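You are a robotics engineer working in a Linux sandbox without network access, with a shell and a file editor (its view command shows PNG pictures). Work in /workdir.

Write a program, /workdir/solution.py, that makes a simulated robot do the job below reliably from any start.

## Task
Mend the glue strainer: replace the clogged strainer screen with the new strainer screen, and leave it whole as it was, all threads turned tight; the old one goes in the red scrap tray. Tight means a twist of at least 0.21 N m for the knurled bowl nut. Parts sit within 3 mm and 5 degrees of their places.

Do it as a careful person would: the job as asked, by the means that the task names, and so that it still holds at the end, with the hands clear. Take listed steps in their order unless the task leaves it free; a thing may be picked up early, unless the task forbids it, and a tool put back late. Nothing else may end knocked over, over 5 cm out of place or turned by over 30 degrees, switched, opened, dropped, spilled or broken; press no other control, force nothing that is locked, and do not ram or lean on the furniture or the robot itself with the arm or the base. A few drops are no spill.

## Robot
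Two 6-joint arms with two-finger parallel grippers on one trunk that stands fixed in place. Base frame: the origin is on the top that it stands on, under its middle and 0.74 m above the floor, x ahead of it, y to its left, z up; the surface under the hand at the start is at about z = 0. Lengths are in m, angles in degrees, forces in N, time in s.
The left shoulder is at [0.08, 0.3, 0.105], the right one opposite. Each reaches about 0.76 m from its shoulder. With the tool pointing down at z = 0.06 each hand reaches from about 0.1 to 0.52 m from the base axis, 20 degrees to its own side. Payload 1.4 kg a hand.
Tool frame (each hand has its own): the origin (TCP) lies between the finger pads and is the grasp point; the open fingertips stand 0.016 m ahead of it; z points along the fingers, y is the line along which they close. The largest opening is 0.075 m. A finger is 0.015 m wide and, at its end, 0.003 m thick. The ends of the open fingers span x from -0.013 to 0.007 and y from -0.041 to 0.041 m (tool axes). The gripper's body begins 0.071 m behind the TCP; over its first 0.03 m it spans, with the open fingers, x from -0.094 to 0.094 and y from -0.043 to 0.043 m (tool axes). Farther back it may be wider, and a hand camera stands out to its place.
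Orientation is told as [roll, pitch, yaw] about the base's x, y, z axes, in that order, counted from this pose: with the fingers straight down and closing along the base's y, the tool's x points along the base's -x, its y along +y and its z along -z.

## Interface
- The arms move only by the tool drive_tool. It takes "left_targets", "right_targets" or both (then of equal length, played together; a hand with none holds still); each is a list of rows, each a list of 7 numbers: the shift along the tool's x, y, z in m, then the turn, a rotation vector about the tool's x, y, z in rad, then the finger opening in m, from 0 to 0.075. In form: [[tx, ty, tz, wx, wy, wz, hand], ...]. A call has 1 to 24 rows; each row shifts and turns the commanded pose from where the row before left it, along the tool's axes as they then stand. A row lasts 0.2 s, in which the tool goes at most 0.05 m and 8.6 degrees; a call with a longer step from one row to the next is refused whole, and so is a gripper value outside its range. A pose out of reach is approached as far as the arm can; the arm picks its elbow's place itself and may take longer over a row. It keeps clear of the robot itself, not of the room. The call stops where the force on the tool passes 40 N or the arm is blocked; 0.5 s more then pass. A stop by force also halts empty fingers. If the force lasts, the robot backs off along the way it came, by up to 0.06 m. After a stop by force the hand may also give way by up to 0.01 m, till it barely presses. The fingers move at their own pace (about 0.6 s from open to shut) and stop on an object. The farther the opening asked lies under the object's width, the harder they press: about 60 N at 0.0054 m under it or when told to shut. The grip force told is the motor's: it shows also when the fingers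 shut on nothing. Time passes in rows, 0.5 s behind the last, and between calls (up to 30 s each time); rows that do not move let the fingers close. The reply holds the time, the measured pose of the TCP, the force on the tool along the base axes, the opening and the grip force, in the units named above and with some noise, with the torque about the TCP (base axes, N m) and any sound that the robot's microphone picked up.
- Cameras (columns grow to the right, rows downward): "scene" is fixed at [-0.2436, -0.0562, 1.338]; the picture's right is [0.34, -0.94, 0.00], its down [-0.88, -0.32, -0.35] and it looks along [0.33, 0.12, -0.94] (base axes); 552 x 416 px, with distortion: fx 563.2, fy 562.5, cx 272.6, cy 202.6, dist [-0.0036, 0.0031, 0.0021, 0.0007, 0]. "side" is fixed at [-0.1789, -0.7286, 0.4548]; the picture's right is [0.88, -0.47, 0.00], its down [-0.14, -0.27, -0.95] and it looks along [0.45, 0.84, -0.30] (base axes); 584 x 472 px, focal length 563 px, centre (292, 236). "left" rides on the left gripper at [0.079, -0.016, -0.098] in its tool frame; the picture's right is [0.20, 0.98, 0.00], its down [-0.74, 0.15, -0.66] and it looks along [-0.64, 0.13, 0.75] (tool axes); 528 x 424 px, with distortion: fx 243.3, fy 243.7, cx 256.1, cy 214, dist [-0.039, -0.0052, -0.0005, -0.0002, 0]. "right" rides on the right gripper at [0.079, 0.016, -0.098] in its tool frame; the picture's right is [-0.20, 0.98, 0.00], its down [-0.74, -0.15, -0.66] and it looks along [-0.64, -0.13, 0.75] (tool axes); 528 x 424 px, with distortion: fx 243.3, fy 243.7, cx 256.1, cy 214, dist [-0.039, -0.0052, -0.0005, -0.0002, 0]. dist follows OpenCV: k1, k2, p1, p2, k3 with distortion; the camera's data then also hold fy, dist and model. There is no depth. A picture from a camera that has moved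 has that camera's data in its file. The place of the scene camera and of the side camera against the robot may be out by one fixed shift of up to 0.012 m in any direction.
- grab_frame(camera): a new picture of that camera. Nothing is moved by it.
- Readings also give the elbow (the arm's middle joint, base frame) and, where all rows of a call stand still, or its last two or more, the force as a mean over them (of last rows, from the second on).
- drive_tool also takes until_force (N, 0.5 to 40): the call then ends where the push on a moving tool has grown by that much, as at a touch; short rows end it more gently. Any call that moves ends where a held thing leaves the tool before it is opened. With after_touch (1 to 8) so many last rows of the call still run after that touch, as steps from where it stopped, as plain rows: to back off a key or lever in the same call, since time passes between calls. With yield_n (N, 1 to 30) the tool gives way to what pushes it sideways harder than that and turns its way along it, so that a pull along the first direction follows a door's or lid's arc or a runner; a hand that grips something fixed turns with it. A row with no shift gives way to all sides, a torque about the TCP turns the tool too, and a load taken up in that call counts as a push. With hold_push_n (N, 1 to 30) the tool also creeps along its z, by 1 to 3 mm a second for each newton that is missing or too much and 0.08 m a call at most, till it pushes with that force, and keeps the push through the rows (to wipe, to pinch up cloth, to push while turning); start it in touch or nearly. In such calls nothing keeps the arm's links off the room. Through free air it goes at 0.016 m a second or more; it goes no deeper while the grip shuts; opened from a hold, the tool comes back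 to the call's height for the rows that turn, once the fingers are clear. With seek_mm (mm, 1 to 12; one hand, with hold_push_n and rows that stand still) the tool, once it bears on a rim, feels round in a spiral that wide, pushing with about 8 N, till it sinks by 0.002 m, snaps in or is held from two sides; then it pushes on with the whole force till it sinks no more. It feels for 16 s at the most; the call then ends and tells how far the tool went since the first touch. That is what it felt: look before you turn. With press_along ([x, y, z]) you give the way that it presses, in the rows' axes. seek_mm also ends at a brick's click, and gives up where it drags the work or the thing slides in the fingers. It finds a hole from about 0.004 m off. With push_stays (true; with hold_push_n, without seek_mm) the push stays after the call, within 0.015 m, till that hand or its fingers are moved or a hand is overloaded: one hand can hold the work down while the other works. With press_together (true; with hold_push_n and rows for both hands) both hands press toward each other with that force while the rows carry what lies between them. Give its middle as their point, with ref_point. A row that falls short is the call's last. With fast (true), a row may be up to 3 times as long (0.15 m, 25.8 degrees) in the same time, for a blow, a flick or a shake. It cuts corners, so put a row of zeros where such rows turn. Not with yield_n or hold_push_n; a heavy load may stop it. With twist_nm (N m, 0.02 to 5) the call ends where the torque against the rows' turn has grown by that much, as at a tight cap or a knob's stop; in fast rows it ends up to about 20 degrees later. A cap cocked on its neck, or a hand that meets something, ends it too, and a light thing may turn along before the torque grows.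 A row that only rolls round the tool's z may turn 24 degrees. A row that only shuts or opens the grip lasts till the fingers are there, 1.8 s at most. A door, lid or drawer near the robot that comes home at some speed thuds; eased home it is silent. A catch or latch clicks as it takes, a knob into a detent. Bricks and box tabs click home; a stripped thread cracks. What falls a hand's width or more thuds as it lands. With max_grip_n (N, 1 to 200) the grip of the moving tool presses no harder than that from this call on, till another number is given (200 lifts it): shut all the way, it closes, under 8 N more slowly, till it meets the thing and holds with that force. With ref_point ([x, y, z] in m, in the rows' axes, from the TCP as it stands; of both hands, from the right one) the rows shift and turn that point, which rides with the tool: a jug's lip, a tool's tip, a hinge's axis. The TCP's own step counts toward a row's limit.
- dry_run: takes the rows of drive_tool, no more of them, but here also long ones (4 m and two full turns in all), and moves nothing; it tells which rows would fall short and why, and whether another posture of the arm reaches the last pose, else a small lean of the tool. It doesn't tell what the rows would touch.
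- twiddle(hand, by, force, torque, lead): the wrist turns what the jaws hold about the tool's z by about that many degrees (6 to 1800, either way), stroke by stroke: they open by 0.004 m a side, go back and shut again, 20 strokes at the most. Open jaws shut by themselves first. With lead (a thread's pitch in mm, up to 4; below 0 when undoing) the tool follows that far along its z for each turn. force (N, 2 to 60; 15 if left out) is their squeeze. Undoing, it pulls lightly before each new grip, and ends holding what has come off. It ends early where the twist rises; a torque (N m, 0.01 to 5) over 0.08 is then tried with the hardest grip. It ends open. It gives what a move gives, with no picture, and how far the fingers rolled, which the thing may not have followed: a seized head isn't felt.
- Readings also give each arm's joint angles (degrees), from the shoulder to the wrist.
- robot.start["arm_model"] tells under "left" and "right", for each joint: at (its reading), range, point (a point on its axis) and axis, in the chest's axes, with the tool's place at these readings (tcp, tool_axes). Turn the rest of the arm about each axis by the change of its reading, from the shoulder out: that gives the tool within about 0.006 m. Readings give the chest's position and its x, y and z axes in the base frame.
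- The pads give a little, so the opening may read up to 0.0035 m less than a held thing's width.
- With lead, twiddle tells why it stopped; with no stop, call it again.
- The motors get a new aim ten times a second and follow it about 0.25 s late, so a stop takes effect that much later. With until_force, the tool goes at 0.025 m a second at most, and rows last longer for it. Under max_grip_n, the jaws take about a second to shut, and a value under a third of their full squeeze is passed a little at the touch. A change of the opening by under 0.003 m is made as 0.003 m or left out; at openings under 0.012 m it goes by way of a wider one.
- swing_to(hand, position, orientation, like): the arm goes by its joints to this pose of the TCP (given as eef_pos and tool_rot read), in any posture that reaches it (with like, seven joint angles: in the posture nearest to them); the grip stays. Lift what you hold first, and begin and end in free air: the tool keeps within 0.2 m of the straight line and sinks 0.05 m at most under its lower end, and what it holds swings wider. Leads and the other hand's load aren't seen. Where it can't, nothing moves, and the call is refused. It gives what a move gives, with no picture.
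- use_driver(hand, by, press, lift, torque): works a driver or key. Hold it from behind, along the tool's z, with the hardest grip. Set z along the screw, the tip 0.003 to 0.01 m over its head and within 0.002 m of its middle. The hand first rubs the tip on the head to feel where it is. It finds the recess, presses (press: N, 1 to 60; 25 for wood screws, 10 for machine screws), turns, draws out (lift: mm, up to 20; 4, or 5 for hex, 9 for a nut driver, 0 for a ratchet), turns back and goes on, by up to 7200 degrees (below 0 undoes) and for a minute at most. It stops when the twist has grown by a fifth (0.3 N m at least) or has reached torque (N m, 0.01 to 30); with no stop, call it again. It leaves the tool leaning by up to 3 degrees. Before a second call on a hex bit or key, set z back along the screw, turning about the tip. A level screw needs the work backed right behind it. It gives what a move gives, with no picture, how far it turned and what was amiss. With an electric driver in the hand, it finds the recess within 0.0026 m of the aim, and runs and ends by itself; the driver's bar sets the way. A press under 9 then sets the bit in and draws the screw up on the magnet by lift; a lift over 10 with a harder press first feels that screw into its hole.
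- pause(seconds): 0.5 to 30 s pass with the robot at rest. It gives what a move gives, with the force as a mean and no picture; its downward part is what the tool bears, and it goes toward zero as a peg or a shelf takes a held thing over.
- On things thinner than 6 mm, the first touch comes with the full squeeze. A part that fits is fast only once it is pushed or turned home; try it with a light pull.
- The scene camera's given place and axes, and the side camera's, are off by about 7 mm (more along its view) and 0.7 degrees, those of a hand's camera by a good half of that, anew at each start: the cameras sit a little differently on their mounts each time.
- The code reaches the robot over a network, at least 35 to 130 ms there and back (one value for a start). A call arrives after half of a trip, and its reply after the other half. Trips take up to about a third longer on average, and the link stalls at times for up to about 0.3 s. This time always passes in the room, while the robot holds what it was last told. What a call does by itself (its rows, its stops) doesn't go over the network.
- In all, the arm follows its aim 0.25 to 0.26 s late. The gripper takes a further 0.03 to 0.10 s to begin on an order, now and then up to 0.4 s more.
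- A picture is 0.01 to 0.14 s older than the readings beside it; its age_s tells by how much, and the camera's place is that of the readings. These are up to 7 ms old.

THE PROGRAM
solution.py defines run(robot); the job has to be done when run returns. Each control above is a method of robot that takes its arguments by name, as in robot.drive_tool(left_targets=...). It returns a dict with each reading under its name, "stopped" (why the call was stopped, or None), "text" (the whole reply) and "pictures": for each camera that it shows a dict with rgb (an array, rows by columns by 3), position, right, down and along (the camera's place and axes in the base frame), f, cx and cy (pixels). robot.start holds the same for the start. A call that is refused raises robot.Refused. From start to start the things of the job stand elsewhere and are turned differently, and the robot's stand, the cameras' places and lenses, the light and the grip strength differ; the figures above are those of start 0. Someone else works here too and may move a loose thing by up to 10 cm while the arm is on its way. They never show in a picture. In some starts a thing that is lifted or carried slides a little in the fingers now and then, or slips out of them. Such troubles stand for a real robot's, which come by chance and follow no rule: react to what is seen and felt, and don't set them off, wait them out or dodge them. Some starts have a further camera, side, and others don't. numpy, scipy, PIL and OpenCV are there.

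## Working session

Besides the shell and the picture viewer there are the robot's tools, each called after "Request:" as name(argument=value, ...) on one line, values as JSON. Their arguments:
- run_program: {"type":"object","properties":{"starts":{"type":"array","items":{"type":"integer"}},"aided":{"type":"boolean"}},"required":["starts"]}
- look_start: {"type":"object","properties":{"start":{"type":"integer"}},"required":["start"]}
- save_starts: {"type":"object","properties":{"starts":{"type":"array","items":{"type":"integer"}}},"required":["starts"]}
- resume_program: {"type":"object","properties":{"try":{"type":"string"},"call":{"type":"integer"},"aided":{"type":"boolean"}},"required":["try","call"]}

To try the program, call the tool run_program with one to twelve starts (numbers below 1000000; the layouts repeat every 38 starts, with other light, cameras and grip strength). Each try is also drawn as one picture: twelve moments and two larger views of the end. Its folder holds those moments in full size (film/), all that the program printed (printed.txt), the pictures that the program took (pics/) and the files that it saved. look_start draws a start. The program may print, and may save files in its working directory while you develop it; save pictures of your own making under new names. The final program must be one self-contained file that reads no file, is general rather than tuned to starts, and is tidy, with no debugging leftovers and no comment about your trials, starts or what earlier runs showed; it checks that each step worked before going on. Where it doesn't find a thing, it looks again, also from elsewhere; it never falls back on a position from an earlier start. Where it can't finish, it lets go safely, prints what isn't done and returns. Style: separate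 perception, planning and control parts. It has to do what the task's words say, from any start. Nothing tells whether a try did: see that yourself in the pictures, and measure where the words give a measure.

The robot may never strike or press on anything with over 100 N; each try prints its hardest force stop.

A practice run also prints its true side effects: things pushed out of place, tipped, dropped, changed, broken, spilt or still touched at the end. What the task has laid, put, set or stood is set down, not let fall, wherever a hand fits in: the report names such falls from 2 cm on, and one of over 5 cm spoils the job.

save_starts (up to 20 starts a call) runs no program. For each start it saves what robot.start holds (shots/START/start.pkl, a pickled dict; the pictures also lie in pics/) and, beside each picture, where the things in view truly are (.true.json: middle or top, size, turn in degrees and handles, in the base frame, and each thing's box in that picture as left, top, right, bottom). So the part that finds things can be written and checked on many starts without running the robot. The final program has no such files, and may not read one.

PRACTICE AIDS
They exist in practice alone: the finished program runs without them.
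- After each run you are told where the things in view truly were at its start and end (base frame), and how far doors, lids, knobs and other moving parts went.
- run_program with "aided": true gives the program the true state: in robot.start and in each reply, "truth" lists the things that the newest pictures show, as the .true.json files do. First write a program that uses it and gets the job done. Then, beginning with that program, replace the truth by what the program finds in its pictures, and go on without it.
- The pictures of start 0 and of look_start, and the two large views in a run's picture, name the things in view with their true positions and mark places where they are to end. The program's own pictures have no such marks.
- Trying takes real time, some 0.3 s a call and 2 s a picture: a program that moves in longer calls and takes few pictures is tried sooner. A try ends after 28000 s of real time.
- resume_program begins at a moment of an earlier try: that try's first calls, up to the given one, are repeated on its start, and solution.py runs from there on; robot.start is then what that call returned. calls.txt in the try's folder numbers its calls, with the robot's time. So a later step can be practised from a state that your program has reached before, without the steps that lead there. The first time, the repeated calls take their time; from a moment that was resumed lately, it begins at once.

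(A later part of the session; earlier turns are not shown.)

```bash
cd /workdir && cat src/30_planning.py
```

```text
# ======================================================================================
# Planning
# ======================================================================================

GRIP_POINT = np.array([0, 0, 0.011])    # the place in the tool frame that goes on a part's axis
JOINT_MARGIN, STRETCHED = 2.5 * DEG, 20 * DEG     # the latter is an angle of the elbow
FLOOR, MARGIN = 0.06, 0.03      # on its way, a hand keeps the margin to things and to a floor over the top
ENOUGH, AMPLE = 3 * MM, 20 * MM     # room to work in
PITCHES = np.arange(-50, 51, 5) * DEG
STUD_PITCHES = (-1 * DEG, 36 * DEG)     # between these the hand's camera sees the stud below
HEADINGS = np.arange(-130, 131, 10) * DEG       # from the way in which the arm reaches out


def tool_axes(heading, pitch):
    """Fingers down, leaning by `pitch` toward `heading` and closing level across it."""
    heading, pitch = np.broadcast_arrays(heading, pitch)
    return turn(heading[..., None] * UP) @ turn(pitch[..., None] * [0, -1, 0]) @ FINGERS_DOWN


def grip_of(part, pitch):
    """The pose of a part's frame in the tool frame when it is gripped with this lean."""
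    axes = tool_axes(0.0, pitch)
    if part.lies():
        point = carry(part.shape(), np.outer([part.reach + 8.5 * MM], UP))[0]
    else:
        point = (part.reach + (FINGER_TIP - GRIP_POINT[2]) * np.cos(pitch) + 7 * MM * abs(np.sin(pitch))) * UP
    return inverse(pose(point - axes @ GRIP_POINT, axes))


def pitch_of(in_hand):
    """The hand's lean when it holds a part's frame level."""
    return np.arctan2(in_hand[2, 0], -in_hand[2, 2])


def tip_height(in_hand):
    """How high the fingertips are in a held part's frame."""
    return carry(inverse(in_hand), np.outer([FINGER_TIP], UP))[0, 2]


def retilted(part, in_hand, tilt):
    """The pose of a held part's frame in the tool frame, if the part is to be put down with another tilt."""
    return in_hand @ part.shape() @ inverse(part.tilted(tilt).shape())


def righter_tilts(part, in_hand):
    """The tilts, nearer to standing, with which the hand can put down the part that it holds."""
    tilts = [STANDING] if part.lies() else [LYING, -LYING] if part.tilt == FLIPPED else []
    return [tilt for tilt in tilts if abs(pitch_of(retilted(part, in_hand, tilt))) < PITCHES[-1] + 4 * DEG]


def ways_to_grip(part, frame, bearing):
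    """The headings from which a part can be gripped, each with the tilt that it has as seen that way."""
    if not part.lies():
        return [(part.tilt, bearing + HEADINGS)]
    ends = yaw_of(frame) + np.array([0, np.pi])
    return [(part.tilt, ends[:1 if part.one_way else 2]), (-part.tilt, ends[1 if part.one_way else 0:])]


def tool_for(place, heading, in_hand):
    """Tool poses that hold a part with its frame at `place`."""
    return level_pose(place[..., 0], place[..., 1], heading, place[..., 2]) @ inverse(in_hand)


class Space:
    """Where one arm is free to be, with a given opening and load, among given solids."""

    def __init__(self, model, solids, opening, load=np.empty((0, 4))):
        self.model, self.chain, self.solids = model, model.body, solids
        own = hand_spheres(model.side, opening)
        self.hand, self.bulk = np.vstack([own, load]), np.flatnonzero(own[:, 2] < -15 * MM)
        self.radii = np.r_[self.hand[:, 3], 0.045, 0.042, 0.045, 0.045, 0.045, 0.055]

    def slack(self, q):
        """How far the joints are from their ends."""
        read = self.model.read_joints(np.nan_to_num(q))
        return np.minimum(read - self.chain.low, self.chain.high - read).min(-1) - JOINT_MARGIN

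    def solve(self, tools, seed=None):
        """Joint angles for true tool poses; NaN where a joint would be near its end."""
        q = self.chain.solve(tools, seed)
        q[self.slack(q) < 0] = np.nan
        return q

    def gaps(self, q):
        """Clearance of postures (n, 6) to the floor, the arm itself and each solid: (n, 2 + solids)."""
        tool, points, _ = self.chain.skeleton(q)
        elbow, wrist = points[:, 2], points[:, 3]
        arm = [points[:, 4], wrist] + [elbow + (wrist - elbow) * u + 0.025 * UP for u in (0.75, 0.5, 0.25)]
        centres = np.concatenate([carry(tool, self.hand[:, :3]), np.stack(arm + [elbow], 1)], 1)
        hand, own = centres[:, :len(self.hand)], []
        for start, end, radius in [(points[:, 0] * [1, 1, 0], points[:, 0], 0.048),
                                   (points[:, 0], points[:, 1], 0.048), (points[:, 1], elbow, 0.038)]:
            span, offsets = (end - start)[:, None], hand - start[:, None]
            along = np.clip((offsets * span).sum(-1) / (span ** 2).sum(-1), 0, 1)
            own.append(np.linalg.norm(offsets - along[..., None] * span, axis=-1) - radius - self.hand[:, 3])
        columns = [(centres[..., 2] - self.radii).min(1) - FLOOR, np.min(own, (0, 2))]
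        columns += [(solid.distance(centres) - self.radii).min(1) for solid in self.solids]
        return np.stack(columns, 1)

    def room(self, tools):
        """The least room along each run of tool poses (..., m, 4, 4), with the fingers free to touch the top.

        Joints near their ends count as little room, a pose out of reach as -1.
        """
        q = self.solve(tools).reshape((-1,) + tools.shape[-3:-2] + (6,))
        reachable = np.isfinite(q).all((1, 2))
        result = np.full(len(q), -1.0)
        if reachable.any():
            q, bulk = q[reachable].reshape(-1, 6), self.hand[self.bulk]
            over_top = (carry(self.chain.forward(q), bulk[:, :3])[..., 2] - bulk[:, 3]).min(1)
            stretch = q[:, 2] - STRETCHED
            gaps = [self.gaps(q)[:, 1:].min(1), 2 * over_top, ENOUGH + 0.2 * self.slack(q), ENOUGH + 0.05 * stretch]
            result[reachable] = np.min(gaps, 0).reshape(reachable.sum(), -1).min(1)
        return result.reshape(tools.shape[:-3])

    def is_free(self, start, end, margin):
        """Whether the straight way between two postures keeps the margin, or what its ends keep."""
        u = np.linspace(0, 1, int(np.abs(end - start).max() / (2 * DEG)) + 3)[:, None]
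        gaps = self.gaps(start + (end - start) * u)
        first, last = np.minimum(gaps[0], margin), np.minimum(gaps[-1], margin)
        needed = np.minimum(first + (margin - first) * u, last + (margin - last) * (1 - u))
        return bool((gaps >= needed - 1.5 * MM).all())

    def stations(self, start, end, margin, count, random):
        """Free postures above and between two postures, to travel by."""
        u = random.choice([0.0, 1.0, 0.25, 0.5, 0.75], (count, 1), p=[0.3, 0.3, 0.1, 0.2, 0.1])
        steps = random.normal(size=(count, 6)) * [0.08, 0.08, 0.08, 0.1, 0.1, 0.6]
        steps[:, 2] = np.abs(steps[:, 2])
        steps *= random.uniform(0.2, 1.2, (count, 1))
        q = start + (end - start) * u
        tools = nudge(self.chain.forward(q), steps)
        outward = np.cross(unit(place_of(tools) - [*self.chain.base, 0]), UP)
        tools = nudge(tools, np.c_[np.zeros((count, 3)), outward * steps[:, 2:3] * 3])
        q = self.solve(tools, q)
        q = q[np.isfinite(q).all(1)]
        return q[self.gaps(q).min(1) >= margin] if len(q) else q

    def search(self, nodes, margin, neighbours):
        """The shortest free way from nodes[0] to nodes[1] over the others, or None."""
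        lengths = np.linalg.norm((nodes[:, None] - nodes) * [1.2, 1, 1, 0.7, 0.7, 0.4], axis=-1)
        near = lengths.argsort(1).argsort(1) <= neighbours
        lengths = np.where(near | near.T, lengths + 0.05, 0)
        checked = set()
        for _ in range(400):
            cost, before = dijkstra(lengths, indices=1, return_predecessors=True)
            if np.isinf(cost[0]):
                return None
            path = [0]
            while path[-1] != 1:
                path.append(before[path[-1]])
            for a, b in set(zip(path, path[1:])) - checked:
                if self.is_free(nodes[a], nodes[b], margin):
                    checked.add((a, b))
                else:
                    lengths[a, b] = lengths[b, a] = 0
            if checked.issuperset(zip(path, path[1:])):
                return nodes[path]
        return None

    def route(self, start, end, margin):
        """Postures that lead from start to end with the margin kept, or None."""
        if self.is_free(start, end, margin):
            return np.array([start, end])
        random = np.random.default_rng(0)
        for count, neighbours in ((200, 20), (800, 12), (1500, 30)):
            stations = self.stations(start, end, margin, count, random)
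            path = self.search(np.vstack([start, end, stations]), margin, neighbours)
            if path is not None:
                return self.search(np.vstack([start, end, path[1:-1]]), margin, len(path))
        return None


def opening_for(part, play=10 * MM):
    return min(2 * (part.radius + play), FULL_OPENING)


def hover_height(on_stud):
    """The height of a held part's frame before it goes down, or after it has come up."""
    return STUD_TOP + 12 * MM if on_stud else FLOOR + MARGIN


def clear_height(part, in_hand):
    """How far the open hand rises from its grip on a part till it is clear of the part and the floor."""
    return max(FLOOR + MARGIN, part.top() + 0.025) - tip_height(in_hand)


def upright_runs(places, headings, in_hand, top):
    """Tool poses (..., 3) that take a held part from places straight up to the height `top`."""
    rises = np.multiply.outer(top - places[..., 2], [0, 0.35, 1])
    return tool_for(places[..., None, :] + rises[..., None] * UP, headings[..., None], in_hand)


def best_headings(space, places, in_hand, top, headings):
    """For each place (n, 3), that of its headings (n, m) with most room to work there, and that room."""
    room = space.room(upright_runs(places[:, None], headings, in_hand, top))
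    askew = wrap(headings - space.chain.bearing(places)[:, None])
    best = np.arange(len(places)), (np.minimum(room, MARGIN) - 0.2 * np.clip(room, ENOUGH, AMPLE) * askew ** 2).argmax(1)
    return headings[best], room[best]


def parking_place(space, part, in_hand, goal, next_foot):
    """Where a held part can wait: (place, heading), clear of all else and handy for the arm that takes it on.

    A part that lies is put across the way in which the arm reaches out: then the hand can lean to either end.
    """
    places = place_of(grid((0.10, 0.44), (-0.44, 0.44), 0.015))
    away, onward = (np.linalg.norm(places[:, :2] - foot, axis=1) for foot in (space.chain.base, next_foot))
    gaps = np.min([solid.distance(places + height * UP) for solid in space.solids for height in (0.01, 0.06)], 0)
    gaps -= np.hypot(part.radius, part.height / 2 * part.lies())
    merit = (np.minimum(gaps, 0.07 if part.tilt == STANDING else 0.12) - 0.08 * np.linalg.norm(places - goal, axis=1)
             - np.maximum(onward - 0.39, 0) - np.maximum(0.19 - onward, 0))
    merit[(away < 0.19) | (away > 0.43) | (gaps < 0.015)] = -np.inf
    order = np.argsort(-merit)[:np.isfinite(merit).sum()]
    turns = np.array([-100, -80, 80, 100]) * DEG if part.lies() else HEADINGS[1::3]
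    for some in np.array_split(order, len(order) // 200 + 1) if len(order) else []:
        headings = space.chain.bearing(places[some])[:, None] + turns
        headings, room = best_headings(space, places[some], in_hand, hover_height(False), headings)
        best = (merit[some] + 3 * np.minimum(room, MARGIN)).argmax()
        if room[best] > 2 * ENOUGH:
            return places[some[best]], headings[best]
    return None


def stroke_headings(space, stud, nut, in_hand, middle):
    """The range of headings round `middle` in which the hand can turn the nut."""
    angles = middle + np.arange(-36, 37) * 5 * DEG
    runs = upright_runs(stud + nut.seat * UP, angles, in_hand, nut.seat + THREAD_PITCH * THREAD_TURNS + 4 * MM)
    q = space.solve(runs)
    free = np.isfinite(q).all((1, 2)) & (space.gaps(np.nan_to_num(q[:, 0]))[:, 1:].min(1) > 15 * MM)
    low, high = (int(np.argmin(np.r_[side, False])) for side in (free[35::-1], free[37:]))
    while low + high > 36:
        low, high = (low - 1, high) if low > high else (low, high - 1)
    return angles[36 - low], angles[36 + high]


def viewpoints(space, points, margin, hiders=(), count=6000):
    """Postures in which the hand's camera sees the points clear of the fingers."""
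    random = np.random.default_rng(0)
    places = np.c_[points[0, :2] + random.normal(0, 0.07, (count, 2)), random.uniform(0.11, 0.27, count)]
    headings = space.chain.bearing(places) + random.uniform(-100, 100, count) * DEG
    tools = pose(places, tool_axes(headings, random.uniform(0, 35, count) * DEG))
    cameras = tools @ space.model.true_mount()
    local = carry(inverse(cameras), points)
    right, down = local[..., 0] / local[..., 2], local[..., 1] / local[..., 2]
    framed = ((local[..., 2] > 0) & (np.abs(right) < 0.6) & (down > -0.72) & (down < -0.1)).all(1)
    chosen = [i for i in np.flatnonzero(framed)[:1000] if not blocked(place_of(cameras[i]), points, hiders).any()]
    q = space.solve(tools[chosen]) if chosen else np.empty((0, 6))
    q = q[np.isfinite(q).all(1)]
    gaps = space.gaps(q) if len(q) else np.empty((0, 3))
    return q[(gaps[:, :2].min(1) > MARGIN) & (gaps[:, 2:].min(1) > margin)]


def resting_posture(space):
    """A posture high up and out to the arm's own side."""
    bearings = np.arange(30, 91, 10) * DEG * np.sign(space.chain.base[1])
    places = np.c_[space.chain.base + 0.24 * np.c_[np.cos(bearings), np.sin(bearings)], 0 * bearings + 0.18]
    q = space.chain.solve(pose(places, tool_axes(bearings, 20 * DEG)))
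    room = np.minimum(space.gaps(q)[:, 2:].min(1), 0.09)
    return q[(room - 0.01 * np.abs(np.abs(bearings) - 60 * DEG)).argmax()]
```

```bash
cd /workdir && cat src/40_control.py
```

```text
# ======================================================================================
# Control
# ======================================================================================

ROWS_PER_CALL = 24


class Arm:
    """Moves one arm. Poses given and returned are true ones, as far as its model knows."""

    def __init__(self, robot, side):
        self.robot, self.side, self.model = robot, side, ArmModel(robot.start, side)
        self.chain = self.model.chain
        self.take_reading(robot.start)
        self.aim = self.chain.forward(self.read)    # the commanded pose, as the motors see it
        self.lead = np.zeros(6)                     # the nudge by which the command has to lead here
        self.jaws = FULL_OPENING                    # the commanded opening
        self.load, self.in_hand = None, None        # the held part and its pose in the tool frame
        self.at_rest = self.read                    # its posture while the other arm works

    def value(self, name):
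        return np.array(self.reading[f"{self.side}_{name}"])

    def opening(self):
        return float(self.value("opening"))

    def take_reading(self, reading):
        self.reading, self.read = reading, np.array(reading[f"{self.side}_joint angles"])[Chain.JOINTS] * DEG
        axes = Rotation.from_euler("xyz", self.value("tool_rot"), degrees=True).as_matrix()
        self.take_pose(pose(self.value("eef_pos"), axes @ FINGERS_DOWN))

    def wake(self, reading):
        """Take over an arm that was left to itself, and has sunk a little."""
        self.take_reading(reading)
        self.aim = self.chain.forward(self.read)

    def take_pose(self, read_pose):
        q = self.chain.solve(read_pose, self.read)
        self.read = q if np.isfinite(q).all() else self.read

    def joints(self):
        return self.model.true_joints(self.read)

    def tool(self):
        return self.model.body.forward(self.joints())

    def load_frame(self):
        return self.tool() @ self.in_hand

    def holds(self, part):
        return abs(self.opening() - 2 * part.radius) < 4.5 * MM

    def aims_for(self, tools):
        """What the motors have to read for the tool to be truly at these poses."""
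        q = self.model.body.solve(tools, self.joints())
        if not np.isfinite(q).all():
            raise Trouble("a pose is out of reach")
        return self.chain.forward(self.model.read_joints(q))

    def rows_to(self, aims):
        """Rows, none too long, that lead through the aims; with each, where it ends once it is rounded."""
        here = self.aim
        for aim in aims:
            whole = step_between(here, aim)
            count = int(max(np.linalg.norm(whole[:3]) / 0.045, np.linalg.norm(whole[3:]) / (8.4 * DEG))) + 1
            for goal in nudge(here, np.outer(np.arange(1, count + 1) / count, whole)):
                change = inverse(here) @ goal
                step = np.round(np.r_[place_of(change), turn_vector(change[:3, :3])], 4)
                here = here @ pose(step[:3], turn(step[3:]))
                yield [*step.tolist(), self.jaws], here

    def send(self, aims, **options):
        """Send the motors through the aims. Returns why they did not go all the way, or None."""
        rows, ends = zip(*self.rows_to(aims))
        for first in range(0, len(rows), ROWS_PER_CALL):
            call = slice(first, first + ROWS_PER_CALL)
            try:
                self.take_reading(self.robot.drive_tool(**{f"{self.side}_targets": list(rows[call])}, **options))
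            except self.robot.Refused as refusal:
                return str(refusal)
            hindrance = self.reading["stopped"] or next((key for key in self.reading if "out of reach" in key), None)
            self.aim = ends[call][-1]
            if hindrance:
                self.aim, self.lead = self.chain.forward(self.read), np.zeros(6)
                return hindrance
        return None

    def drive(self, aims, **options):
        hindrance = self.send(aims, **options)
        if hindrance:
            raise Trouble(f"the {self.side} arm was held up: {hindrance}")

    def follow(self, postures):
        """Travel through free air along a route of joint angles."""
        fine = np.vstack([np.linspace(a, b, 60) for a, b in zip(postures, postures[1:])])
        aims = self.chain.forward(self.model.read_joints(fine))
        steps = step_between(aims[:-1], aims[1:])
        rows = np.max([np.linalg.norm(steps[:, :3], axis=1) / 0.025,
                       np.linalg.norm(steps[:, 3:], axis=1) / (6 * DEG),
                       np.abs(np.diff(fine, axis=0)).max(1) / (7 * DEG)], 0)
        clock = np.r_[0, np.cumsum(rows)]
        ticks = np.r_[np.linspace(0, clock[-1], int(clock[-1]) + 2)[1:], clock[-1]]
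        q = np.stack([np.interp(ticks, clock, angles) for angles in fine.T], 1)
        self.lead = np.zeros(6)
        self.drive(self.chain.forward(self.model.read_joints(q)))

    def slide(self, tool, pace=0.012):
        """Go straight to a pose, by at most `pace` a row."""
        step = step_between(self.aim, nudge(self.aims_for(tool), self.lead))
        count = int(max(np.linalg.norm(step[:3]) / pace, np.linalg.norm(step[3:]) / (6 * DEG))) + 1
        self.drive(nudge(self.aim, np.outer(np.r_[1:count + 1, count] / count, step)))

    def close_in(self, tool, pace=0.006):
        """Slide to a pose, making up for how far the soft joints now lag."""
        self.lead = step_between(self.chain.forward(self.read), self.aim)
        self.slide(tool, pace)

    def sweep(self, tools, **options):
        """Go through poses, one a row. Returns why the arm stopped early, or None."""
        return self.send(nudge(self.aims_for(tools), self.lead), **options)

    def settle(self, tool, within=0.8 * MM, tries=3):
        for _ in range(tries):
            miss = step_between(self.tool(), tool)
            if np.linalg.norm(miss[:3]) < within and np.linalg.norm(miss[3:]) < 0.6 * DEG:
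                return
            self.close_in(tool)

    def twist(self, angle):
        """Turn the command about the upright. Returns the torque that the hand then feels about it."""
        self.drive([nudge(self.aim, [0, 0, 0, 0, 0, angle])] * 3)
        return self.value("torque")[2]

    def set_jaws(self, opening, force=None):
        self.jaws = round(float(min(opening, FULL_OPENING)), 4)
        self.drive([self.aim], **({"max_grip_n": force} if force else {}))


class Cameras:
    """Takes pictures and says truly from where."""

    def __init__(self, robot, arms):
        self.robot, self.arms, self.errors = robot, arms, {}
        self.fixed_names = [name for name in ("scene", "side") if name in robot.start["pictures"]]

    def fixed(self, name, picture=None):
        view = View(picture or self.robot.grab_frame(camera=name)["pictures"][name])
        if name not in self.errors:
            hiders = MAST[1:] + [solid for arm in self.arms for solid in arm_capsules(arm.chain, arm.read)]
            self.errors[name] = camera_error(view, [arm.chain for arm in self.arms], hiders)
        view.frame = self.errors[name] @ view.given
        return view

    def bare(self, arm):
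        view = View(self.robot.grab_frame(camera=arm.side)["pictures"][arm.side])
        arm.take_pose(view.given @ inverse(arm.model.mount))
        return view

    def hand(self, arm):
        """A hand's picture, without the fingers."""
        view = self.bare(arm)
        view.frame = arm.model.true_mount()
        for corners in finger_corners(arm.side, arm.opening()):
            view.leave_out(corners[[2, 3, 4, 5, 6]])
            view.leave_out(corners[[0, 1, 2, 6]])
        view.frame, view.height_doubt = arm.model.camera(arm.read), 2.5 * MM
        return view
```

```bash
cd /workdir && head -c 29000 src/50_task.py
```

```text
# ======================================================================================
# Task
# ======================================================================================

ASIDE, SCRAP, STUD_SEAT = "aside", "into the tray", "onto the stud"
ATTEMPTS = 10
PRESS = 5 * MM          # how far the command goes beyond a seat; the soft joints make a few newtons of it
TRIAL_SHIFTS = np.array([(0, 0), (-2, 0), (2, 0), (0, 2), (0, -2), (-4, 0), (4, 0)]) * MM    # along and across the hand
TWIST_STOP, TWIST_PROOF = 0.35, 0.40        # N m; well over what the nut needs, since the joints' friction shows in them


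@dataclass
class Grip:
    """A way to take a part."""
    arm: Arm
    tilt: float
    in_hand: np.ndarray
    heading: float
    opening: float
    room: float


class Job:
    def __init__(self, robot):
        self.robot, self.scene = robot, Scene()
        self.arms = [Arm(robot, side) for side in SIDES]    # the one nearer the strainer comes first, once known
        self.cameras = Cameras(robot, self.arms)
        self.at_work = None         # the arm that is not resting
        self.way_back = None        # the pose straight above its hand while that is down among things
        self.calibrated = []
        self.old_screen, *_, self.nut = self.scene.stack
        self.turns_out = 0.0        # how far the nut has been turned off its seat
        self.setbacks = 0           # in the present step; they make it try other grips
        self.random = np.random.default_rng(0)

    # ---- getting about

    def stud(self):
        return place_of(self.scene.frames[STRAINER])

    def other(self, arm):
        return self.arms[1 - self.arms.index(arm)]

    def nearest_arm(self, place):
        return min(self.arms, key=lambda arm: np.linalg.norm(place[:2] - arm.chain.base))

    def robot_solids(self, viewer=None):
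        return [solid for arm in self.arms
                for solid in arm_capsules(arm.model.body, arm.joints(), arm is not viewer) + [foot_plate(arm.chain)]]

    def space(self, arm, opening, without=(), load=np.empty((0, 4))):
        """Where the arm is free to be while the other one rests."""
        other = self.other(arm)
        solids = arm_capsules(other.model.body, other.at_rest) + [foot_plate(each.chain) for each in self.arms]
        return Space(arm.model, self.scene.solids(without) + solids, opening, load)

    def free_space(self, arm):
        if arm.load is None:
            return self.space(arm, arm.opening())
        return self.space(arm, arm.opening(), load=part_spheres(arm.load, arm.in_hand))

    def travel(self, arm, goal):
        """Go round everything to a posture or a tool pose."""
        space = self.free_space(arm)
        goal = space.chain.solve(goal) if goal.ndim == 2 else goal
        if not np.isfinite(goal).all():
            raise Trouble("a pose is out of reach")
        for margin in (MARGIN, MARGIN / 2, MARGIN / 4):
            route = space.route(arm.joints(), goal, margin)
            if route is not None:
                LOG('travel', arm=arm, route=route, margin=margin)
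                return arm.follow(route)
        raise Trouble("there is no free way")

    def come_over(self, arm, tool):
        self.travel(arm, tool)
        self.way_back = tool

    def back_out(self, arm, pace=0.012):
        """Go back up the way the hand came, as far as the arm reaches."""
        if self.way_back is None:
            return
        tools = nudge(arm.tool(), np.outer(np.linspace(1, 0.1, 10), step_between(arm.tool(), self.way_back)))
        space = self.free_space(arm)
        q = space.chain.solve(tools, arm.joints())
        tools = tools[np.isfinite(q).all(1) & (space.slack(q) > -2 * DEG)]
        if len(tools):
            arm.slide(tools[0], pace)
        self.way_back = None

    def rest(self, arm):
        posture = resting_posture(self.free_space(arm))
        self.travel(arm, posture)
        arm.at_rest = posture

    def employ(self, arm):
        """Make this the arm at work, with the other one resting."""
        other = self.other(arm)
        if self.at_work is arm:
            other.wake(arm.reading)
        if self.at_work is other or place_of(other.tool())[2] < 0.15:
            self.rest(other)
            arm.wake(other.reading)
        self.at_work = arm

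    # ---- looking

    def survey(self):
        """Find the things in the first pictures, and again with both arms out of the way."""
        scene, pictures = self.scene, self.robot.start["pictures"]
        views = [self.cameras.fixed(name, pictures[name]) for name in self.cameras.fixed_names]
        self.search(LEAFLET, views + [View(pictures[side]) for side in SIDES])
        self.search(STRAINER, views)
        for arm in self.arms:
            arm.wake(self.other(arm).reading)
            self.rest(arm)
        self.at_work = self.arms[-1]
        views = [self.cameras.fixed(name) for name in self.cameras.fixed_names]
        for thing in (LEAFLET, STRAINER, TRAY, scene.new_screen):
            self.search(thing, views)
        if STRAINER not in scene.frames:
            self.find(STRAINER)
        scene.pin_strainer(views[0], self.robot_solids())
        for arm in self.arms:
            arm.model.anchor = scene.frames[STRAINER]
        self.arms = [self.nearest_arm(self.stud()), self.other(self.nearest_arm(self.stud()))]
        self.calibrate(self.arms[0])
        for thing in (TRAY, scene.new_screen):
            if thing not in scene.frames:
                self.find(thing)

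    def search(self, thing, views):
        """Whether one of the pictures shows the thing anywhere."""
        robot = self.robot_solids()
        for view in views:
            if self.scene.search(view, thing, robot):
                self.scene.track(view, thing, robot)
                return True
        return False

    def calibrate(self, arm):
        """Learn how the arm truly stands, from its camera's view of its fingers and of the strainer."""
        self.employ(arm)
        if arm in self.calibrated:
            return
        points = self.stud() + np.outer([0.0, 0.15], UP)
        tried, good = [], 0
        while good < 6:
            if len(tried) == 12:
                raise Trouble(f"the {arm.side} hand's camera does not make out the strainer")
            self.travel(arm, self.viewpoint(arm, points, MARGIN if good else 0.05, tried))
            for opening in () if tried else (FULL_OPENING, 0.045, 0.025, FULL_OPENING):
                arm.set_jaws(opening)
                learn_fingers(arm.model, self.cameras.bare(arm), arm.opening())
            tried.append(arm.joints())
            good += learn_strainer(arm.model, self.cameras.hand(arm), arm.read, self.scene.stack)
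        self.calibrated.append(arm)

    def viewpoint(self, arm, points, margin, tried=(), hiders=()):
        """A posture from which the hand sees the points: a near one, or one unlike those tried."""
        for share in (1, 0.7):
            postures = viewpoints(self.free_space(arm), points, share * margin, hiders)
            if len(postures):
                effort = np.linalg.norm(postures - arm.joints(), axis=1)
                novelty = np.linalg.norm(postures[:, None] - tried, axis=2).min(1) if tried else 0
                LOG('viewpoints', n=len(postures))
                return postures[(novelty - 0.2 * effort).argmax()]
        raise Trouble("there is no place to look from")

    def loose_things(self):
        return [thing for thing in self.scene.frames if thing is not STRAINER]

    def watch(self):
        """See from the scene camera whether someone has moved something."""
        view, robot = self.cameras.fixed("scene"), self.robot_solids()
        for thing in self.loose_things():
            was = self.scene.frames[thing]
            if thing not in self.scene.fallen:
                self.scene.track(view, thing, robot)
            if np.linalg.norm(place_of(self.scene.frames[thing]) - place_of(was)) < 10 * MM:
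                self.scene.frames[thing] = was

    def look(self, arm, at_stud=False):
        """Take a picture with the hand; learn from it how the load sits and where the stud is."""
        view = self.cameras.hand(arm)
        if arm.load is not None:
            self.check_load(arm, view)
        if at_stud:
            learn_strainer(arm.model, view, arm.read, self.scene.stack)
        LOG('look', arm=arm, view=view, job=self)
        return view

    def check_load(self, arm, view):
        if not arm.holds(arm.load):
            raise Trouble(f"the {arm.load.name} has slipped out of the fingers")
        camera, view.frame = view.frame, arm.model.true_mount()
        sighting = sight_in_hand(view, arm.load, arm.in_hand, GRIP_POINT)
        LOG('held', before=arm.in_hand, best=sighting)
        if sighting.matched > 0.5:
            arm.in_hand = sighting.frame
        view.leave_out(arm.load.body[0].moved(arm.in_hand).corners())
        view.frame = camera

    def look_down(self, arm):
        """Bring up to date where the things round the hand are. Returns those seen, and those missed."""
        view, robot, below = self.look(arm), self.robot_solids(arm), place_of(arm.tool()) * [1, 1, 0]
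        near = [thing for thing in self.loose_things() if thing is not LEAFLET
                and np.linalg.norm(place_of(self.scene.frames[thing]) - below) < 0.2]
        seen = [thing for thing in near if self.scene.track(view, thing, robot)]
        return seen, [thing for thing in near if thing not in seen and not self.scene.hides(view, thing, robot)]

    def look_at(self, arm, spot):
        """Take a picture of a spot on the top with the hand."""
        self.employ(arm)
        margin = MARGIN if arm in self.calibrated else 0.05
        self.travel(arm, self.viewpoint(arm, spot[None], margin, hiders=self.scene.solids(self.scene.fallen)))
        return self.look(arm)

    def find(self, thing):
        """Look for a thing everywhere, with the fixed cameras and with the hands."""
        self.scene.frames.pop(thing, None)
        was = place_of(self.at_work.tool()) * [1, 1, 0]
        spots = place_of(grid((0.0, 0.45), (-0.5, 0.51), 0.05))
        spots = spots[np.min([solid.distance(spots) for solid in self.scene.solids()], 0) > 0.02]
        while not self.search(thing, [self.cameras.fixed("scene")]):
            if not len(spots):
                raise Trouble(f"the {thing.name} is nowhere to be seen")
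            spot = spots[np.linalg.norm(spots - was, axis=1).argmin()]
            spots = spots[np.linalg.norm(spots - spot, axis=1) > 0.1]
            near_enough = self.at_work.load is not None or np.linalg.norm(spot[:2] - self.at_work.chain.base) < 0.42
            arm = self.at_work if near_enough else self.nearest_arm(spot)
            with suppress(Trouble):
                if self.scene.search(self.look_at(arm, spot), thing, self.robot_solids(arm)):
                    return

    def inspect(self, part):
        """See from near by how a fallen part rests."""
        spot = place_of(self.scene.frames[part]) + part.top() * UP
        arm = self.arms[0] if np.linalg.norm(spot[:2] - self.arms[0].chain.base) < 0.42 else self.nearest_arm(spot)
        self.calibrate(arm)
        if not self.scene.track(self.look_at(arm, spot), part, self.robot_solids(arm)):
            self.scene.lose(part)
            raise Trouble(f"the {part.name} is not where it seemed to be")
        self.scene.fallen.remove(part)

    # ---- taking hold

    def goal_place(self, part, goal):
        if goal is SCRAP:
            return place_of(self.scene.frames[TRAY]) + TRAY_FLOOR * UP
        return self.stud() + part.seat * UP

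    def work_space(self, arm, part, on_stud, opening=None):
        """Where the hand is free to be while it takes a part or puts it down."""
        return self.space(arm, opening or opening_for(part), [part] + self.scene.stack * on_stud)

    def heading_at(self, arm, part, in_hand, goal):
        """The best heading for putting a part at its goal, and the room that it leaves."""
        place, on_stud = self.goal_place(part, goal)[None], goal is STUD_SEAT
        if on_stud and (part.tilt != STANDING or not STUD_PITCHES[0] - 4 * DEG < pitch_of(in_hand) < STUD_PITCHES[1] + 4 * DEG):
            return 0.0, -1.0
        headings, room = best_headings(self.work_space(arm, part, on_stud), place, in_hand, hover_height(on_stud),
                                       arm.chain.bearing(place)[:, None] + HEADINGS)
        return headings[0], room[0]

    def grips(self, part, play):
        """For each arm and lean, the grip on a part that leaves most room."""
        frame, on_stud, opening = self.scene.frame(part), part in self.scene.stack, opening_for(part, play)
        pitches = PITCHES[(PITCHES > STUD_PITCHES[0]) & (PITCHES < STUD_PITCHES[1])] if on_stud else PITCHES
        for arm in self.arms:
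            space, place = self.work_space(arm, part, on_stud, opening), place_of(frame)
            for tilt, headings in ways_to_grip(part, frame, arm.chain.bearing(place)):
                for in_hand in (grip_of(part.tilted(tilt), pitch) for pitch in pitches):
                    heading, room = best_headings(space, place[None], in_hand, hover_height(on_stud), headings[None])
                    yield Grip(arm, tilt, in_hand, heading[0], opening, room[0])

    def choose_grip(self, part, goal):
        """A grip with room to take the part; if there is one, such that it also gets the part on toward its goal."""
        def merit(grip):
            held, room = part.tilted(grip.tilt), grip.room
            onward = AMPLE if goal is ASIDE else self.heading_at(grip.arm, held, grip.in_hand, goal)[1]
            if onward < ENOUGH:
                onward = AMPLE if goal is STUD_SEAT and righter_tilts(held, grip.in_hand) else None
            worth = min(room, AMPLE) - 0.04 if onward is None else min(room, onward, AMPLE)
            return (worth - 0.02 * abs(pitch_of(grip.in_hand) - part.pitch) * (onward is None or part.tilt == STANDING)
                    - 0.008 * (grip.arm is not self.arms[0]) + self.random.normal() * min(self.setbacks, 3) * 2 * MM)

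        for play, room in ((10 * MM, 2 * ENOUGH), (6 * MM, ENOUGH), (4 * MM, -ENOUGH)):
            grips = [grip for grip in self.grips(part, play) if grip.room > room]
            if grips:
                grip = max(grips, key=merit)
                LOG('grip', part=part.name, side=grip.arm.side, room=grip.room, play=play, tilt=grip.tilt / DEG, pitch=pitch_of(grip.in_hand) / DEG, heading=wrap(grip.heading - grip.arm.chain.bearing(place_of(self.scene.frame(part)))) / DEG)
                return grip
        raise Trouble(f"there is no room to take the {part.name}")

    def take(self, part, goal):
        """Take a part off the stud or up from the top."""
        self.watch()
        if part not in self.scene.stack:
            self.locate(part)
        grip = self.choose_grip(part, goal)
        self.calibrate(grip.arm)
        grip.arm.set_jaws(grip.opening)
        if part in self.scene.stack:
            self.take_off(grip, part)
        else:
            self.pick_up(grip, part)

    def shut_on(self, arm, part, frame):
        """Shut the fingers on a part whose frame has this pose; they bring it to their middle."""
        arm.set_jaws(0, part.squeeze)
        if not arm.holds(part):
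            raise Trouble(f"the fingers missed the {part.name}")
        tool = arm.tool()
        in_hand = inverse(tool) @ level_pose(*frame[:2, 3], yaw_of(tool) + np.pi, frame[2, 3])
        grip_point = carry(inverse(in_hand), GRIP_POINT[None])[0]
        arm.load, arm.in_hand = part, in_hand @ pose([0, grip_point[1], 0])

    def take_off(self, grip, part):
        arm, seat = grip.arm, self.goal_place(part, STUD_SEAT)
        hover = tool_for(self.stud() + hover_height(True) * UP, grip.heading, grip.in_hand)
        self.come_over(arm, raised(hover, 0.012 * (part.height < 0.03)))
        self.look(arm, at_stud=True)
        if part is self.nut:
            self.unscrew(grip)
        else:
            arm.slide(tool_for(seat + 8 * MM * UP, grip.heading, grip.in_hand))
            self.look(arm, at_stud=True)
            arm.close_in(tool_for(seat, grip.heading, grip.in_hand))
            arm.settle(tool_for(seat, grip.heading, grip.in_hand), 1.2 * MM)
            self.shut_on(arm, part, pose(seat))
        self.scene.stack.remove(part)
        self.way_back = hover
        self.back_out(arm, 0.008)
        self.look(arm)

    def pick_up(self, grip, part):
        arm, frames = grip.arm, self.scene.frames
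        x, y, z = place_of(frames[part])
        part.tilt, frames[part] = grip.tilt, level_pose(x, y, grip.heading, z)

        def grasp(height=0.0):
            return raised(frames[part], height) @ inverse(grip.in_hand)

        def check_place(within):
            was = frames[part]
            if part in self.look_down(arm)[1]:
                self.scene.lose(part)
                raise Trouble(f"the {part.name} is not where it was")
            if np.linalg.norm(place_of(frames[part]) - place_of(was)) > within:
                raise Trouble(f"the {part.name} has been moved")

        above = clear_height(part, grip.in_hand)
        self.come_over(arm, grasp(above))
        check_place(20 * MM)
        if self.work_space(arm, part, False, grip.opening).room(np.array([grasp(above), grasp()])) < min(grip.room, 2 * ENOUGH) - 4 * MM:
            raise Trouble(f"there is no room to take the {part.name}")
        arm.close_in(grasp(part.top() + 0.014 - tip_height(grip.in_hand)), 0.012)
        check_place(8 * MM)
        arm.close_in(grasp(3 * MM))
        arm.close_in(grasp())
        self.shut_on(arm, part, frames[part])
        self.way_back = grasp(hover_height(False))
        del frames[part]
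        self.back_out(arm)
        self.look(arm)

    # ---- letting go

    def let_go(self, arm):
        arm.set_jaws(opening_for(arm.load))
        arm.load = None

    def set_down(self, arm, place, heading, in_tray=False):
        part = arm.load

        def holding(height):
            return tool_for(place + height * UP, heading, arm.in_hand)

        self.come_over(arm, holding(hover_height(False) - place[2]))
        seen, _ = self.look_down(arm)
        if in_tray:
            if TRAY not in seen:
                self.find(TRAY)
                self.way_back = None
            if TRAY not in seen or np.linalg.norm(self.goal_place(part, SCRAP) - place) > 0.02:
                raise Trouble("the tray is not where it was")
            place = self.goal_place(part, SCRAP)
        elif self.space(arm, opening_for(part), load=part_spheres(part, arm.in_hand)).room(holding(0.0)[None]) < ENOUGH:
            raise Trouble("the place is not free")
        arm.close_in(holding(10 * MM), 0.012)
        arm.close_in(holding(-PRESS), 0.004)
        for deeper in (2, 3):
            if self.load_height(arm) < place[2] - 2 * MM:
                arm.slide(holding(-deeper * PRESS), 0.004)
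        frame = arm.load_frame()
        LOG('down', arm=arm)
        self.let_go(arm)
        self.scene.frames[part] = level_pose(*frame[:2, 3], heading, place[2])
        self.way_back = raised(arm.tool(), clear_height(part, arm.in_hand))
        self.back_out(arm)
        if part in self.look_down(arm)[1]:
            self.scene.lose(part)
            raise Trouble(f"the {part.name} does not rest where it was put")

    def put_aside(self, arm, goal=ASIDE):
        """Let the load wait on the top, on its way to a goal; nearer to standing if it is not and the grip allows."""
        part, target = arm.load, self.goal_place(arm.load, goal)
        next_arm = self.nearest_arm(target)
        for tilt in righter_tilts(part, arm.in_hand) + [part.tilt]:
            held, in_hand = part.tilted(tilt), retilted(part, arm.in_hand, tilt)
            space = self.space(arm, opening_for(part), load=part_spheres(held, in_hand))
            found = parking_place(space, held, in_hand, target, next_arm.chain.base)
            if found is not None:
                part.tilt, arm.in_hand = tilt, in_hand
                return self.set_down(arm, *found)
        raise Trouble(f"there is no place for the {part.name}")

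    def over_stud(self, arm, heading, height, aside=(0, 0)):
        """The tool pose that holds the load on the stud's axis with its underside at a height."""
        return tool_for(self.stud() + [*aside, height], heading, arm.in_hand)

    def load_height(self, arm):
        return place_of(arm.load_frame())[2]

    def thread_on(self, arm, heading, rest):
        """Bring the load over the stud and down to the height `rest`, or at least past its entry."""
        part = arm.load
        self.come_over(arm, self.over_stud(arm, heading, hover_height(True)))
        self.look(arm, at_stud=True)
        arm.settle(self.over_stud(arm, heading, hover_height(True)), 1.5 * MM)
        for along, across in TRIAL_SHIFTS:
            aside = (turn(heading * UP) @ [along, across, 0])[:2]
            if part.entry < STUD_TOP:
                arm.slide(self.over_stud(arm, heading, part.entry + 12 * MM), 0.008)
                self.look(arm, at_stud=True)
            for height in (8, 5.5, 3):
                arm.close_in(self.over_stud(arm, heading, part.entry + height * MM, aside))
                if height == 8:
                    self.look(arm, at_stud=True)
            LOG('entry', arm=arm, job=self)
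            arm.close_in(self.over_stud(arm, heading, max(part.entry - 9 * MM, rest - PRESS), aside), 0.003)
            LOG('entered', arm=arm, job=self)
            if self.load_height(arm) < max(part.entry - 5 * MM, rest + 2 * MM):
                return
            LOG('NOTE', what='did not enter')
            arm.slide(self.over_stud(arm, heading, part.entry + 12 * MM))
        raise Trouble(f"the {part.name} does not go onto the stud")

    def put_on_stud(self, arm, heading):
        part = arm.load
        if part is self.nut:
            self.start_thread(arm, heading)
        else:
            self.thread_on(arm, heading, part.seat)
            arm.slide(self.over_stud(arm, heading, part.seat - PRESS), 0.005)
            LOG('seated', arm=arm, job=self)
            if self.load_height(arm) > part.seat + 3 * MM:
                raise Trouble(f"the {part.name} does not go down to its seat")
        self.let_go(arm)
        self.scene.stack.append(part)

    # ---- the nut

    def nut_height(self):
        return self.nut.seat + THREAD_PITCH * np.clip(self.turns_out, 0, THREAD_TURNS)

    def stroke(self, arm, in_hand, start, end, press=0.0, **options):
        """Turn the hand round the stud from one heading to another, along the thread if it holds the nut."""
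        u = np.linspace(0, 1, int(abs(end - start) / (7.8 * DEG)) + 2)[1:]
        before = self.nut_height()
        self.turns_out += (end - start) / (2 * np.pi) * (arm.load is not None)
        heights = before + (self.nut_height() - before) * u - press
        return arm.sweep(tool_for(self.stud() + np.outer(heights, UP), start + (end - start) * u, in_hand), **options)

    def hand_heading(self, arm, near):
        return near + wrap(yaw_of(arm.tool()) + np.pi - near)

    def regrip(self, arm, in_hand, start, end):
        """Open, turn the hand back and shut it on the nut again."""
        arm.set_jaws(opening_for(self.nut))
        arm.load = None
        hindrance = self.stroke(arm, in_hand, start, end)
        if hindrance:
            raise Trouble(f"the hand was held up: {hindrance}")
        place = self.stud() + self.nut_height() * UP
        arm.settle(tool_for(place, end, in_hand), 1.5 * MM, 2)
        self.shut_on(arm, self.nut, pose(place))

    def lifts(self, arm, in_hand, heading):
        """Whether the nut follows a light pull."""
        before, place = self.load_height(arm), self.stud() + self.nut_height() * UP
        arm.slide(tool_for(place + 9 * MM * UP, heading, in_hand), 0.004)
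        LOG('pull', rise=self.load_height(arm) - before, arm=arm)
        if self.load_height(arm) - before > 4 * MM:
            return True
        arm.slide(tool_for(place, heading, in_hand))
        return False

    def strokes(self, arm, in_hand, middle):
        first, last = stroke_headings(self.work_space(arm, self.nut, True), self.stud(), self.nut, in_hand, middle)
        LOG('strokes', first=(first - middle) / DEG, last=(last - middle) / DEG)
        if last - first < 40 * DEG:
            raise Trouble("there is no room to turn the nut")
        return first, last

    def reach_nut(self, grip):
        grip.arm.slide(tool_for(self.stud() + self.nut_height() * UP, grip.heading, grip.in_hand))
        self.look(grip.arm, at_stud=True)
        return self.strokes(grip.arm, grip.in_hand, grip.heading)

    def unscrew(self, grip):
        arm, in_hand, heading = grip.arm, grip.in_hand, grip.heading
        first, last = self.reach_nut(grip)
        while self.turns_out < 2 * THREAD_TURNS:
            self.regrip(arm, in_hand, heading, first)
            heading = first
            for end in [grip.heading, last] if self.turns_out > THREAD_TURNS - 0.5 else [last]:
                hindrance = self.stroke(arm, in_hand, heading, end)
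                LOG('undo', turns=self.turns_out, arm=arm, stop=hindrance)
                if hindrance:
                    raise Trouble(f"the nut does not turn: {hindrance}")
                heading = end
                if end == grip.heading and self.lifts(arm, in_hand, heading):
                    return
        raise Trouble("the nut does not come off")

    def start_thread(self, arm, heading):
        """Set the nut on the stud and turn it till the thread holds it."""
        self.turns_out = THREAD_TURNS
        first, _ = self.strokes(arm, arm.in_hand, heading)
        self.thread_on(arm, heading, self.nut_height())
        end = max(first + 10 * DEG, heading - 70 * DEG)
        hindrance = self.stroke(arm, arm.in_hand, heading, end, 4 * MM, twist_nm=TWIST_STOP)
        LOG('screw', turns=self.turns_out, arm=arm, stop=hindrance)
        if self.lifts(arm, arm.in_hand, self.hand_heading(arm, end)):
            self.back_out(arm)
            self.put_aside(arm)
            self.scene.fallen.add(self.nut)
            raise Trouble("the thread does not take the nut")

    def is_tight(self, arm):
        """Whether the nut stands the twist that it has to."""
        return any(arm.twist(-1.5 * DEG) > TWIST_PROOF for _ in range(8))

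    def tighten(self):
        grip = self.choose_grip(self.nut, ASIDE)
        arm, in_hand, heading = grip.arm, grip.in_hand, grip.heading
        self.calibrate(arm)
        arm.set_jaws(grip.opening)
        self.come_over(arm, tool_for(self.stud() + (hover_height(True) + 0.012) * UP, heading, in_hand))
        self.look(arm, at_stud=True)
        first, last = self.reach_nut(grip)
        while self.turns_out > -THREAD_TURNS:
            self.regrip(arm, in_hand, heading, last)
            hindrance = self.stroke(arm, in_hand, last, first, 3 * MM, twist_nm=TWIST_STOP)
            LOG('screw', turns=self.turns_out, arm=arm, stop=hindrance)
            if hindrance and self.is_tight(arm):
                LOG('tight', arm=arm)
                self.let_go(arm)
                return True
            heading = self.hand_heading(arm, (first + last) / 2)
            self.turns_out += (heading - first) / (2 * np.pi)
        raise Trouble("the nut does not come tight")

    # ---- the steps

    def move(self, part, goal):
        """Get a part to its goal, or a stage nearer to it. Returns whether it is there."""
        if self.at_work.load is not part:
            if goal is ASIDE and part not in self.scene.stack:
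                self.locate(part)
                return True
            self.take(part, goal)
        arm = self.at_work
        heading, room = (None, -1) if goal is ASIDE else self.heading_at(arm, part, arm.in_hand, goal)
        if room < ENOUGH:
            self.put_aside(arm, goal)
            return goal is ASIDE
        if goal is SCRAP:
            self.set_down(arm, self.goal_place(part, SCRAP), heading, in_tray=True)
            return self.scene.in_tray(part)
        self.put_on_stud(arm, heading)
        return True

    def locate(self, part):
        if part not in self.scene.frames:
            self.find(part)
        if part in self.scene.fallen:
            self.inspect(part)

    def come_clear(self):
        """Bring the hand up from among the things, open unless it carries a part."""
        arm = self.at_work
        if arm.load is not None and arm.load not in self.scene.stack and not arm.holds(arm.load):
            LOG('DROP', part=arm.load, arm=arm)
            self.scene.lose(arm.load)
            arm.load = None
        if arm.load in self.scene.stack or (arm.load is None and arm.jaws == 0):
            arm.set_jaws(max(arm.opening() + 0.015, 0.05))
            arm.load = None
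        self.back_out(arm)

    def do(self, step):
```

```bash
cd /workdir && tail -c +28900 src/50_task.py; cat tools/devlog.py; cat tools/ed.py
```

```text
ing() + 0.015, 0.05))
            arm.load = None
        self.back_out(arm)

    def do(self, step):
        """Try a step till it says that it is done."""
        self.setbacks, reason = 0, "it takes too many stages"
        for _ in range(ATTEMPTS):
            done = False
            try:
                done = step()
            except Trouble as trouble:
                LOG('TROUBLE', what=str(trouble))
                self.setbacks, reason = self.setbacks + 1, str(trouble)
            with suppress(Trouble):
                self.come_clear()
            if done:
                return
        raise Trouble(reason)

    def check_tray(self):
        self.rest(self.at_work)
        self.watch()
        known = self.old_screen in self.scene.frames and self.scene.in_tray(self.old_screen)
        return known or self.move(self.old_screen, SCRAP)

    def leave(self):
        """Put down what is held, and take the hands away."""
        with suppress(Trouble):
            if self.at_work.load is not None:
                self.put_aside(self.at_work)
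        with suppress(Trouble):
            self.come_clear()
            self.rest(self.at_work)

    def run(self):
        screen, retainer, bowl, collar, nut = self.scene.stack
        moves = [(part, ASIDE) for part in (nut, collar, bowl, retainer)] + [(screen, SCRAP)]
        moves += [(part, STUD_SEAT) for part in (self.scene.new_screen, retainer, bowl, collar, nut)]
        steps = [(f"{part.name} {goal}", partial(self.move, part, goal)) for part, goal in moves]
        steps += [("nut tight", self.tighten), ("last look at the tray", self.check_tray)]
        try:
            self.survey()
            while steps:
                LOG('STEP', part=steps[0][0])
                self.do(steps[0][1])
                steps.pop(0)
            print("Done: the strainer has its new screen and is tight; the old screen is in the tray.")
        except Trouble as trouble:
            print(f"Stopped: {trouble}. Not done:", "; ".join(name for name, _ in steps))
        if self.at_work is not None:
            self.leave()


def run(robot):
    Job(robot).run()


import builtins as _b, pickle as _pk
_out = open('out.txt', 'w')
def print(*a, **k): _b.print(*a, **k, file=_out, flush=True)
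class _Rec:
    """Logs every call; can replay the first calls of an earlier log."""
    def __init__(s, robot, replay=None):
        s._r = robot; s.Refused = robot.Refused; s.start = robot.start; s._f = open('calls.pkl', 'wb'); s._replay = []
        if replay:
            L = []
            with open(replay[0], 'rb') as f:
                try:
                    while True: L.append(_pk.load(f))
                except EOFError: pass
            s.start = L[0][2]; s._replay = L[1:replay[1] + 1]
        s.n = 0; s.t = 0; s.truth = {}; s._note(('start', {}, s.start))
    def _note(s, e):
        _pk.dump(e, s._f); s._f.flush()
        if isinstance(e[2], dict):
            s.t = e[2].get('t', s.t)
            for t in e[2].get('truth', []): s.truth[t['name']] = t
    def __getattr__(s, name):
        def call(**kw):
            s.n += 1
            if s._replay:
                e = s._replay.pop(0); assert e[0] == name, ('replay diverged', s.n, e[0], name); r = e[2]
            else:
                try: r = getattr(s._r, name)(**kw)
                except s.Refused as x: r = str(x)
            s._note((name, kw, r))
            if isinstance(r, str): raise s.Refused(r)
            return r
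        return call
import glob
def sub(n,a,b):
    f=glob.glob('/workdir/src/'+n+'*')[0]; s=open(f).read(); assert s.count(a)==1,(f,a[:80],s.count(a)); open(f,'w').write(s.replace(a,b))
def between(n,a,b,new):
    """Replace from the start of a up to the start of b."""
    f=glob.glob('/workdir/src/'+n+'*')[0]; s=open(f).read(); assert s.count(a)==1,(f,a[:80],s.count(a))
    i=s.index(a); j=len(s) if b is None else s.index(b,i+1); open(f,'w').write(s[:i]+new+s[j:])
```

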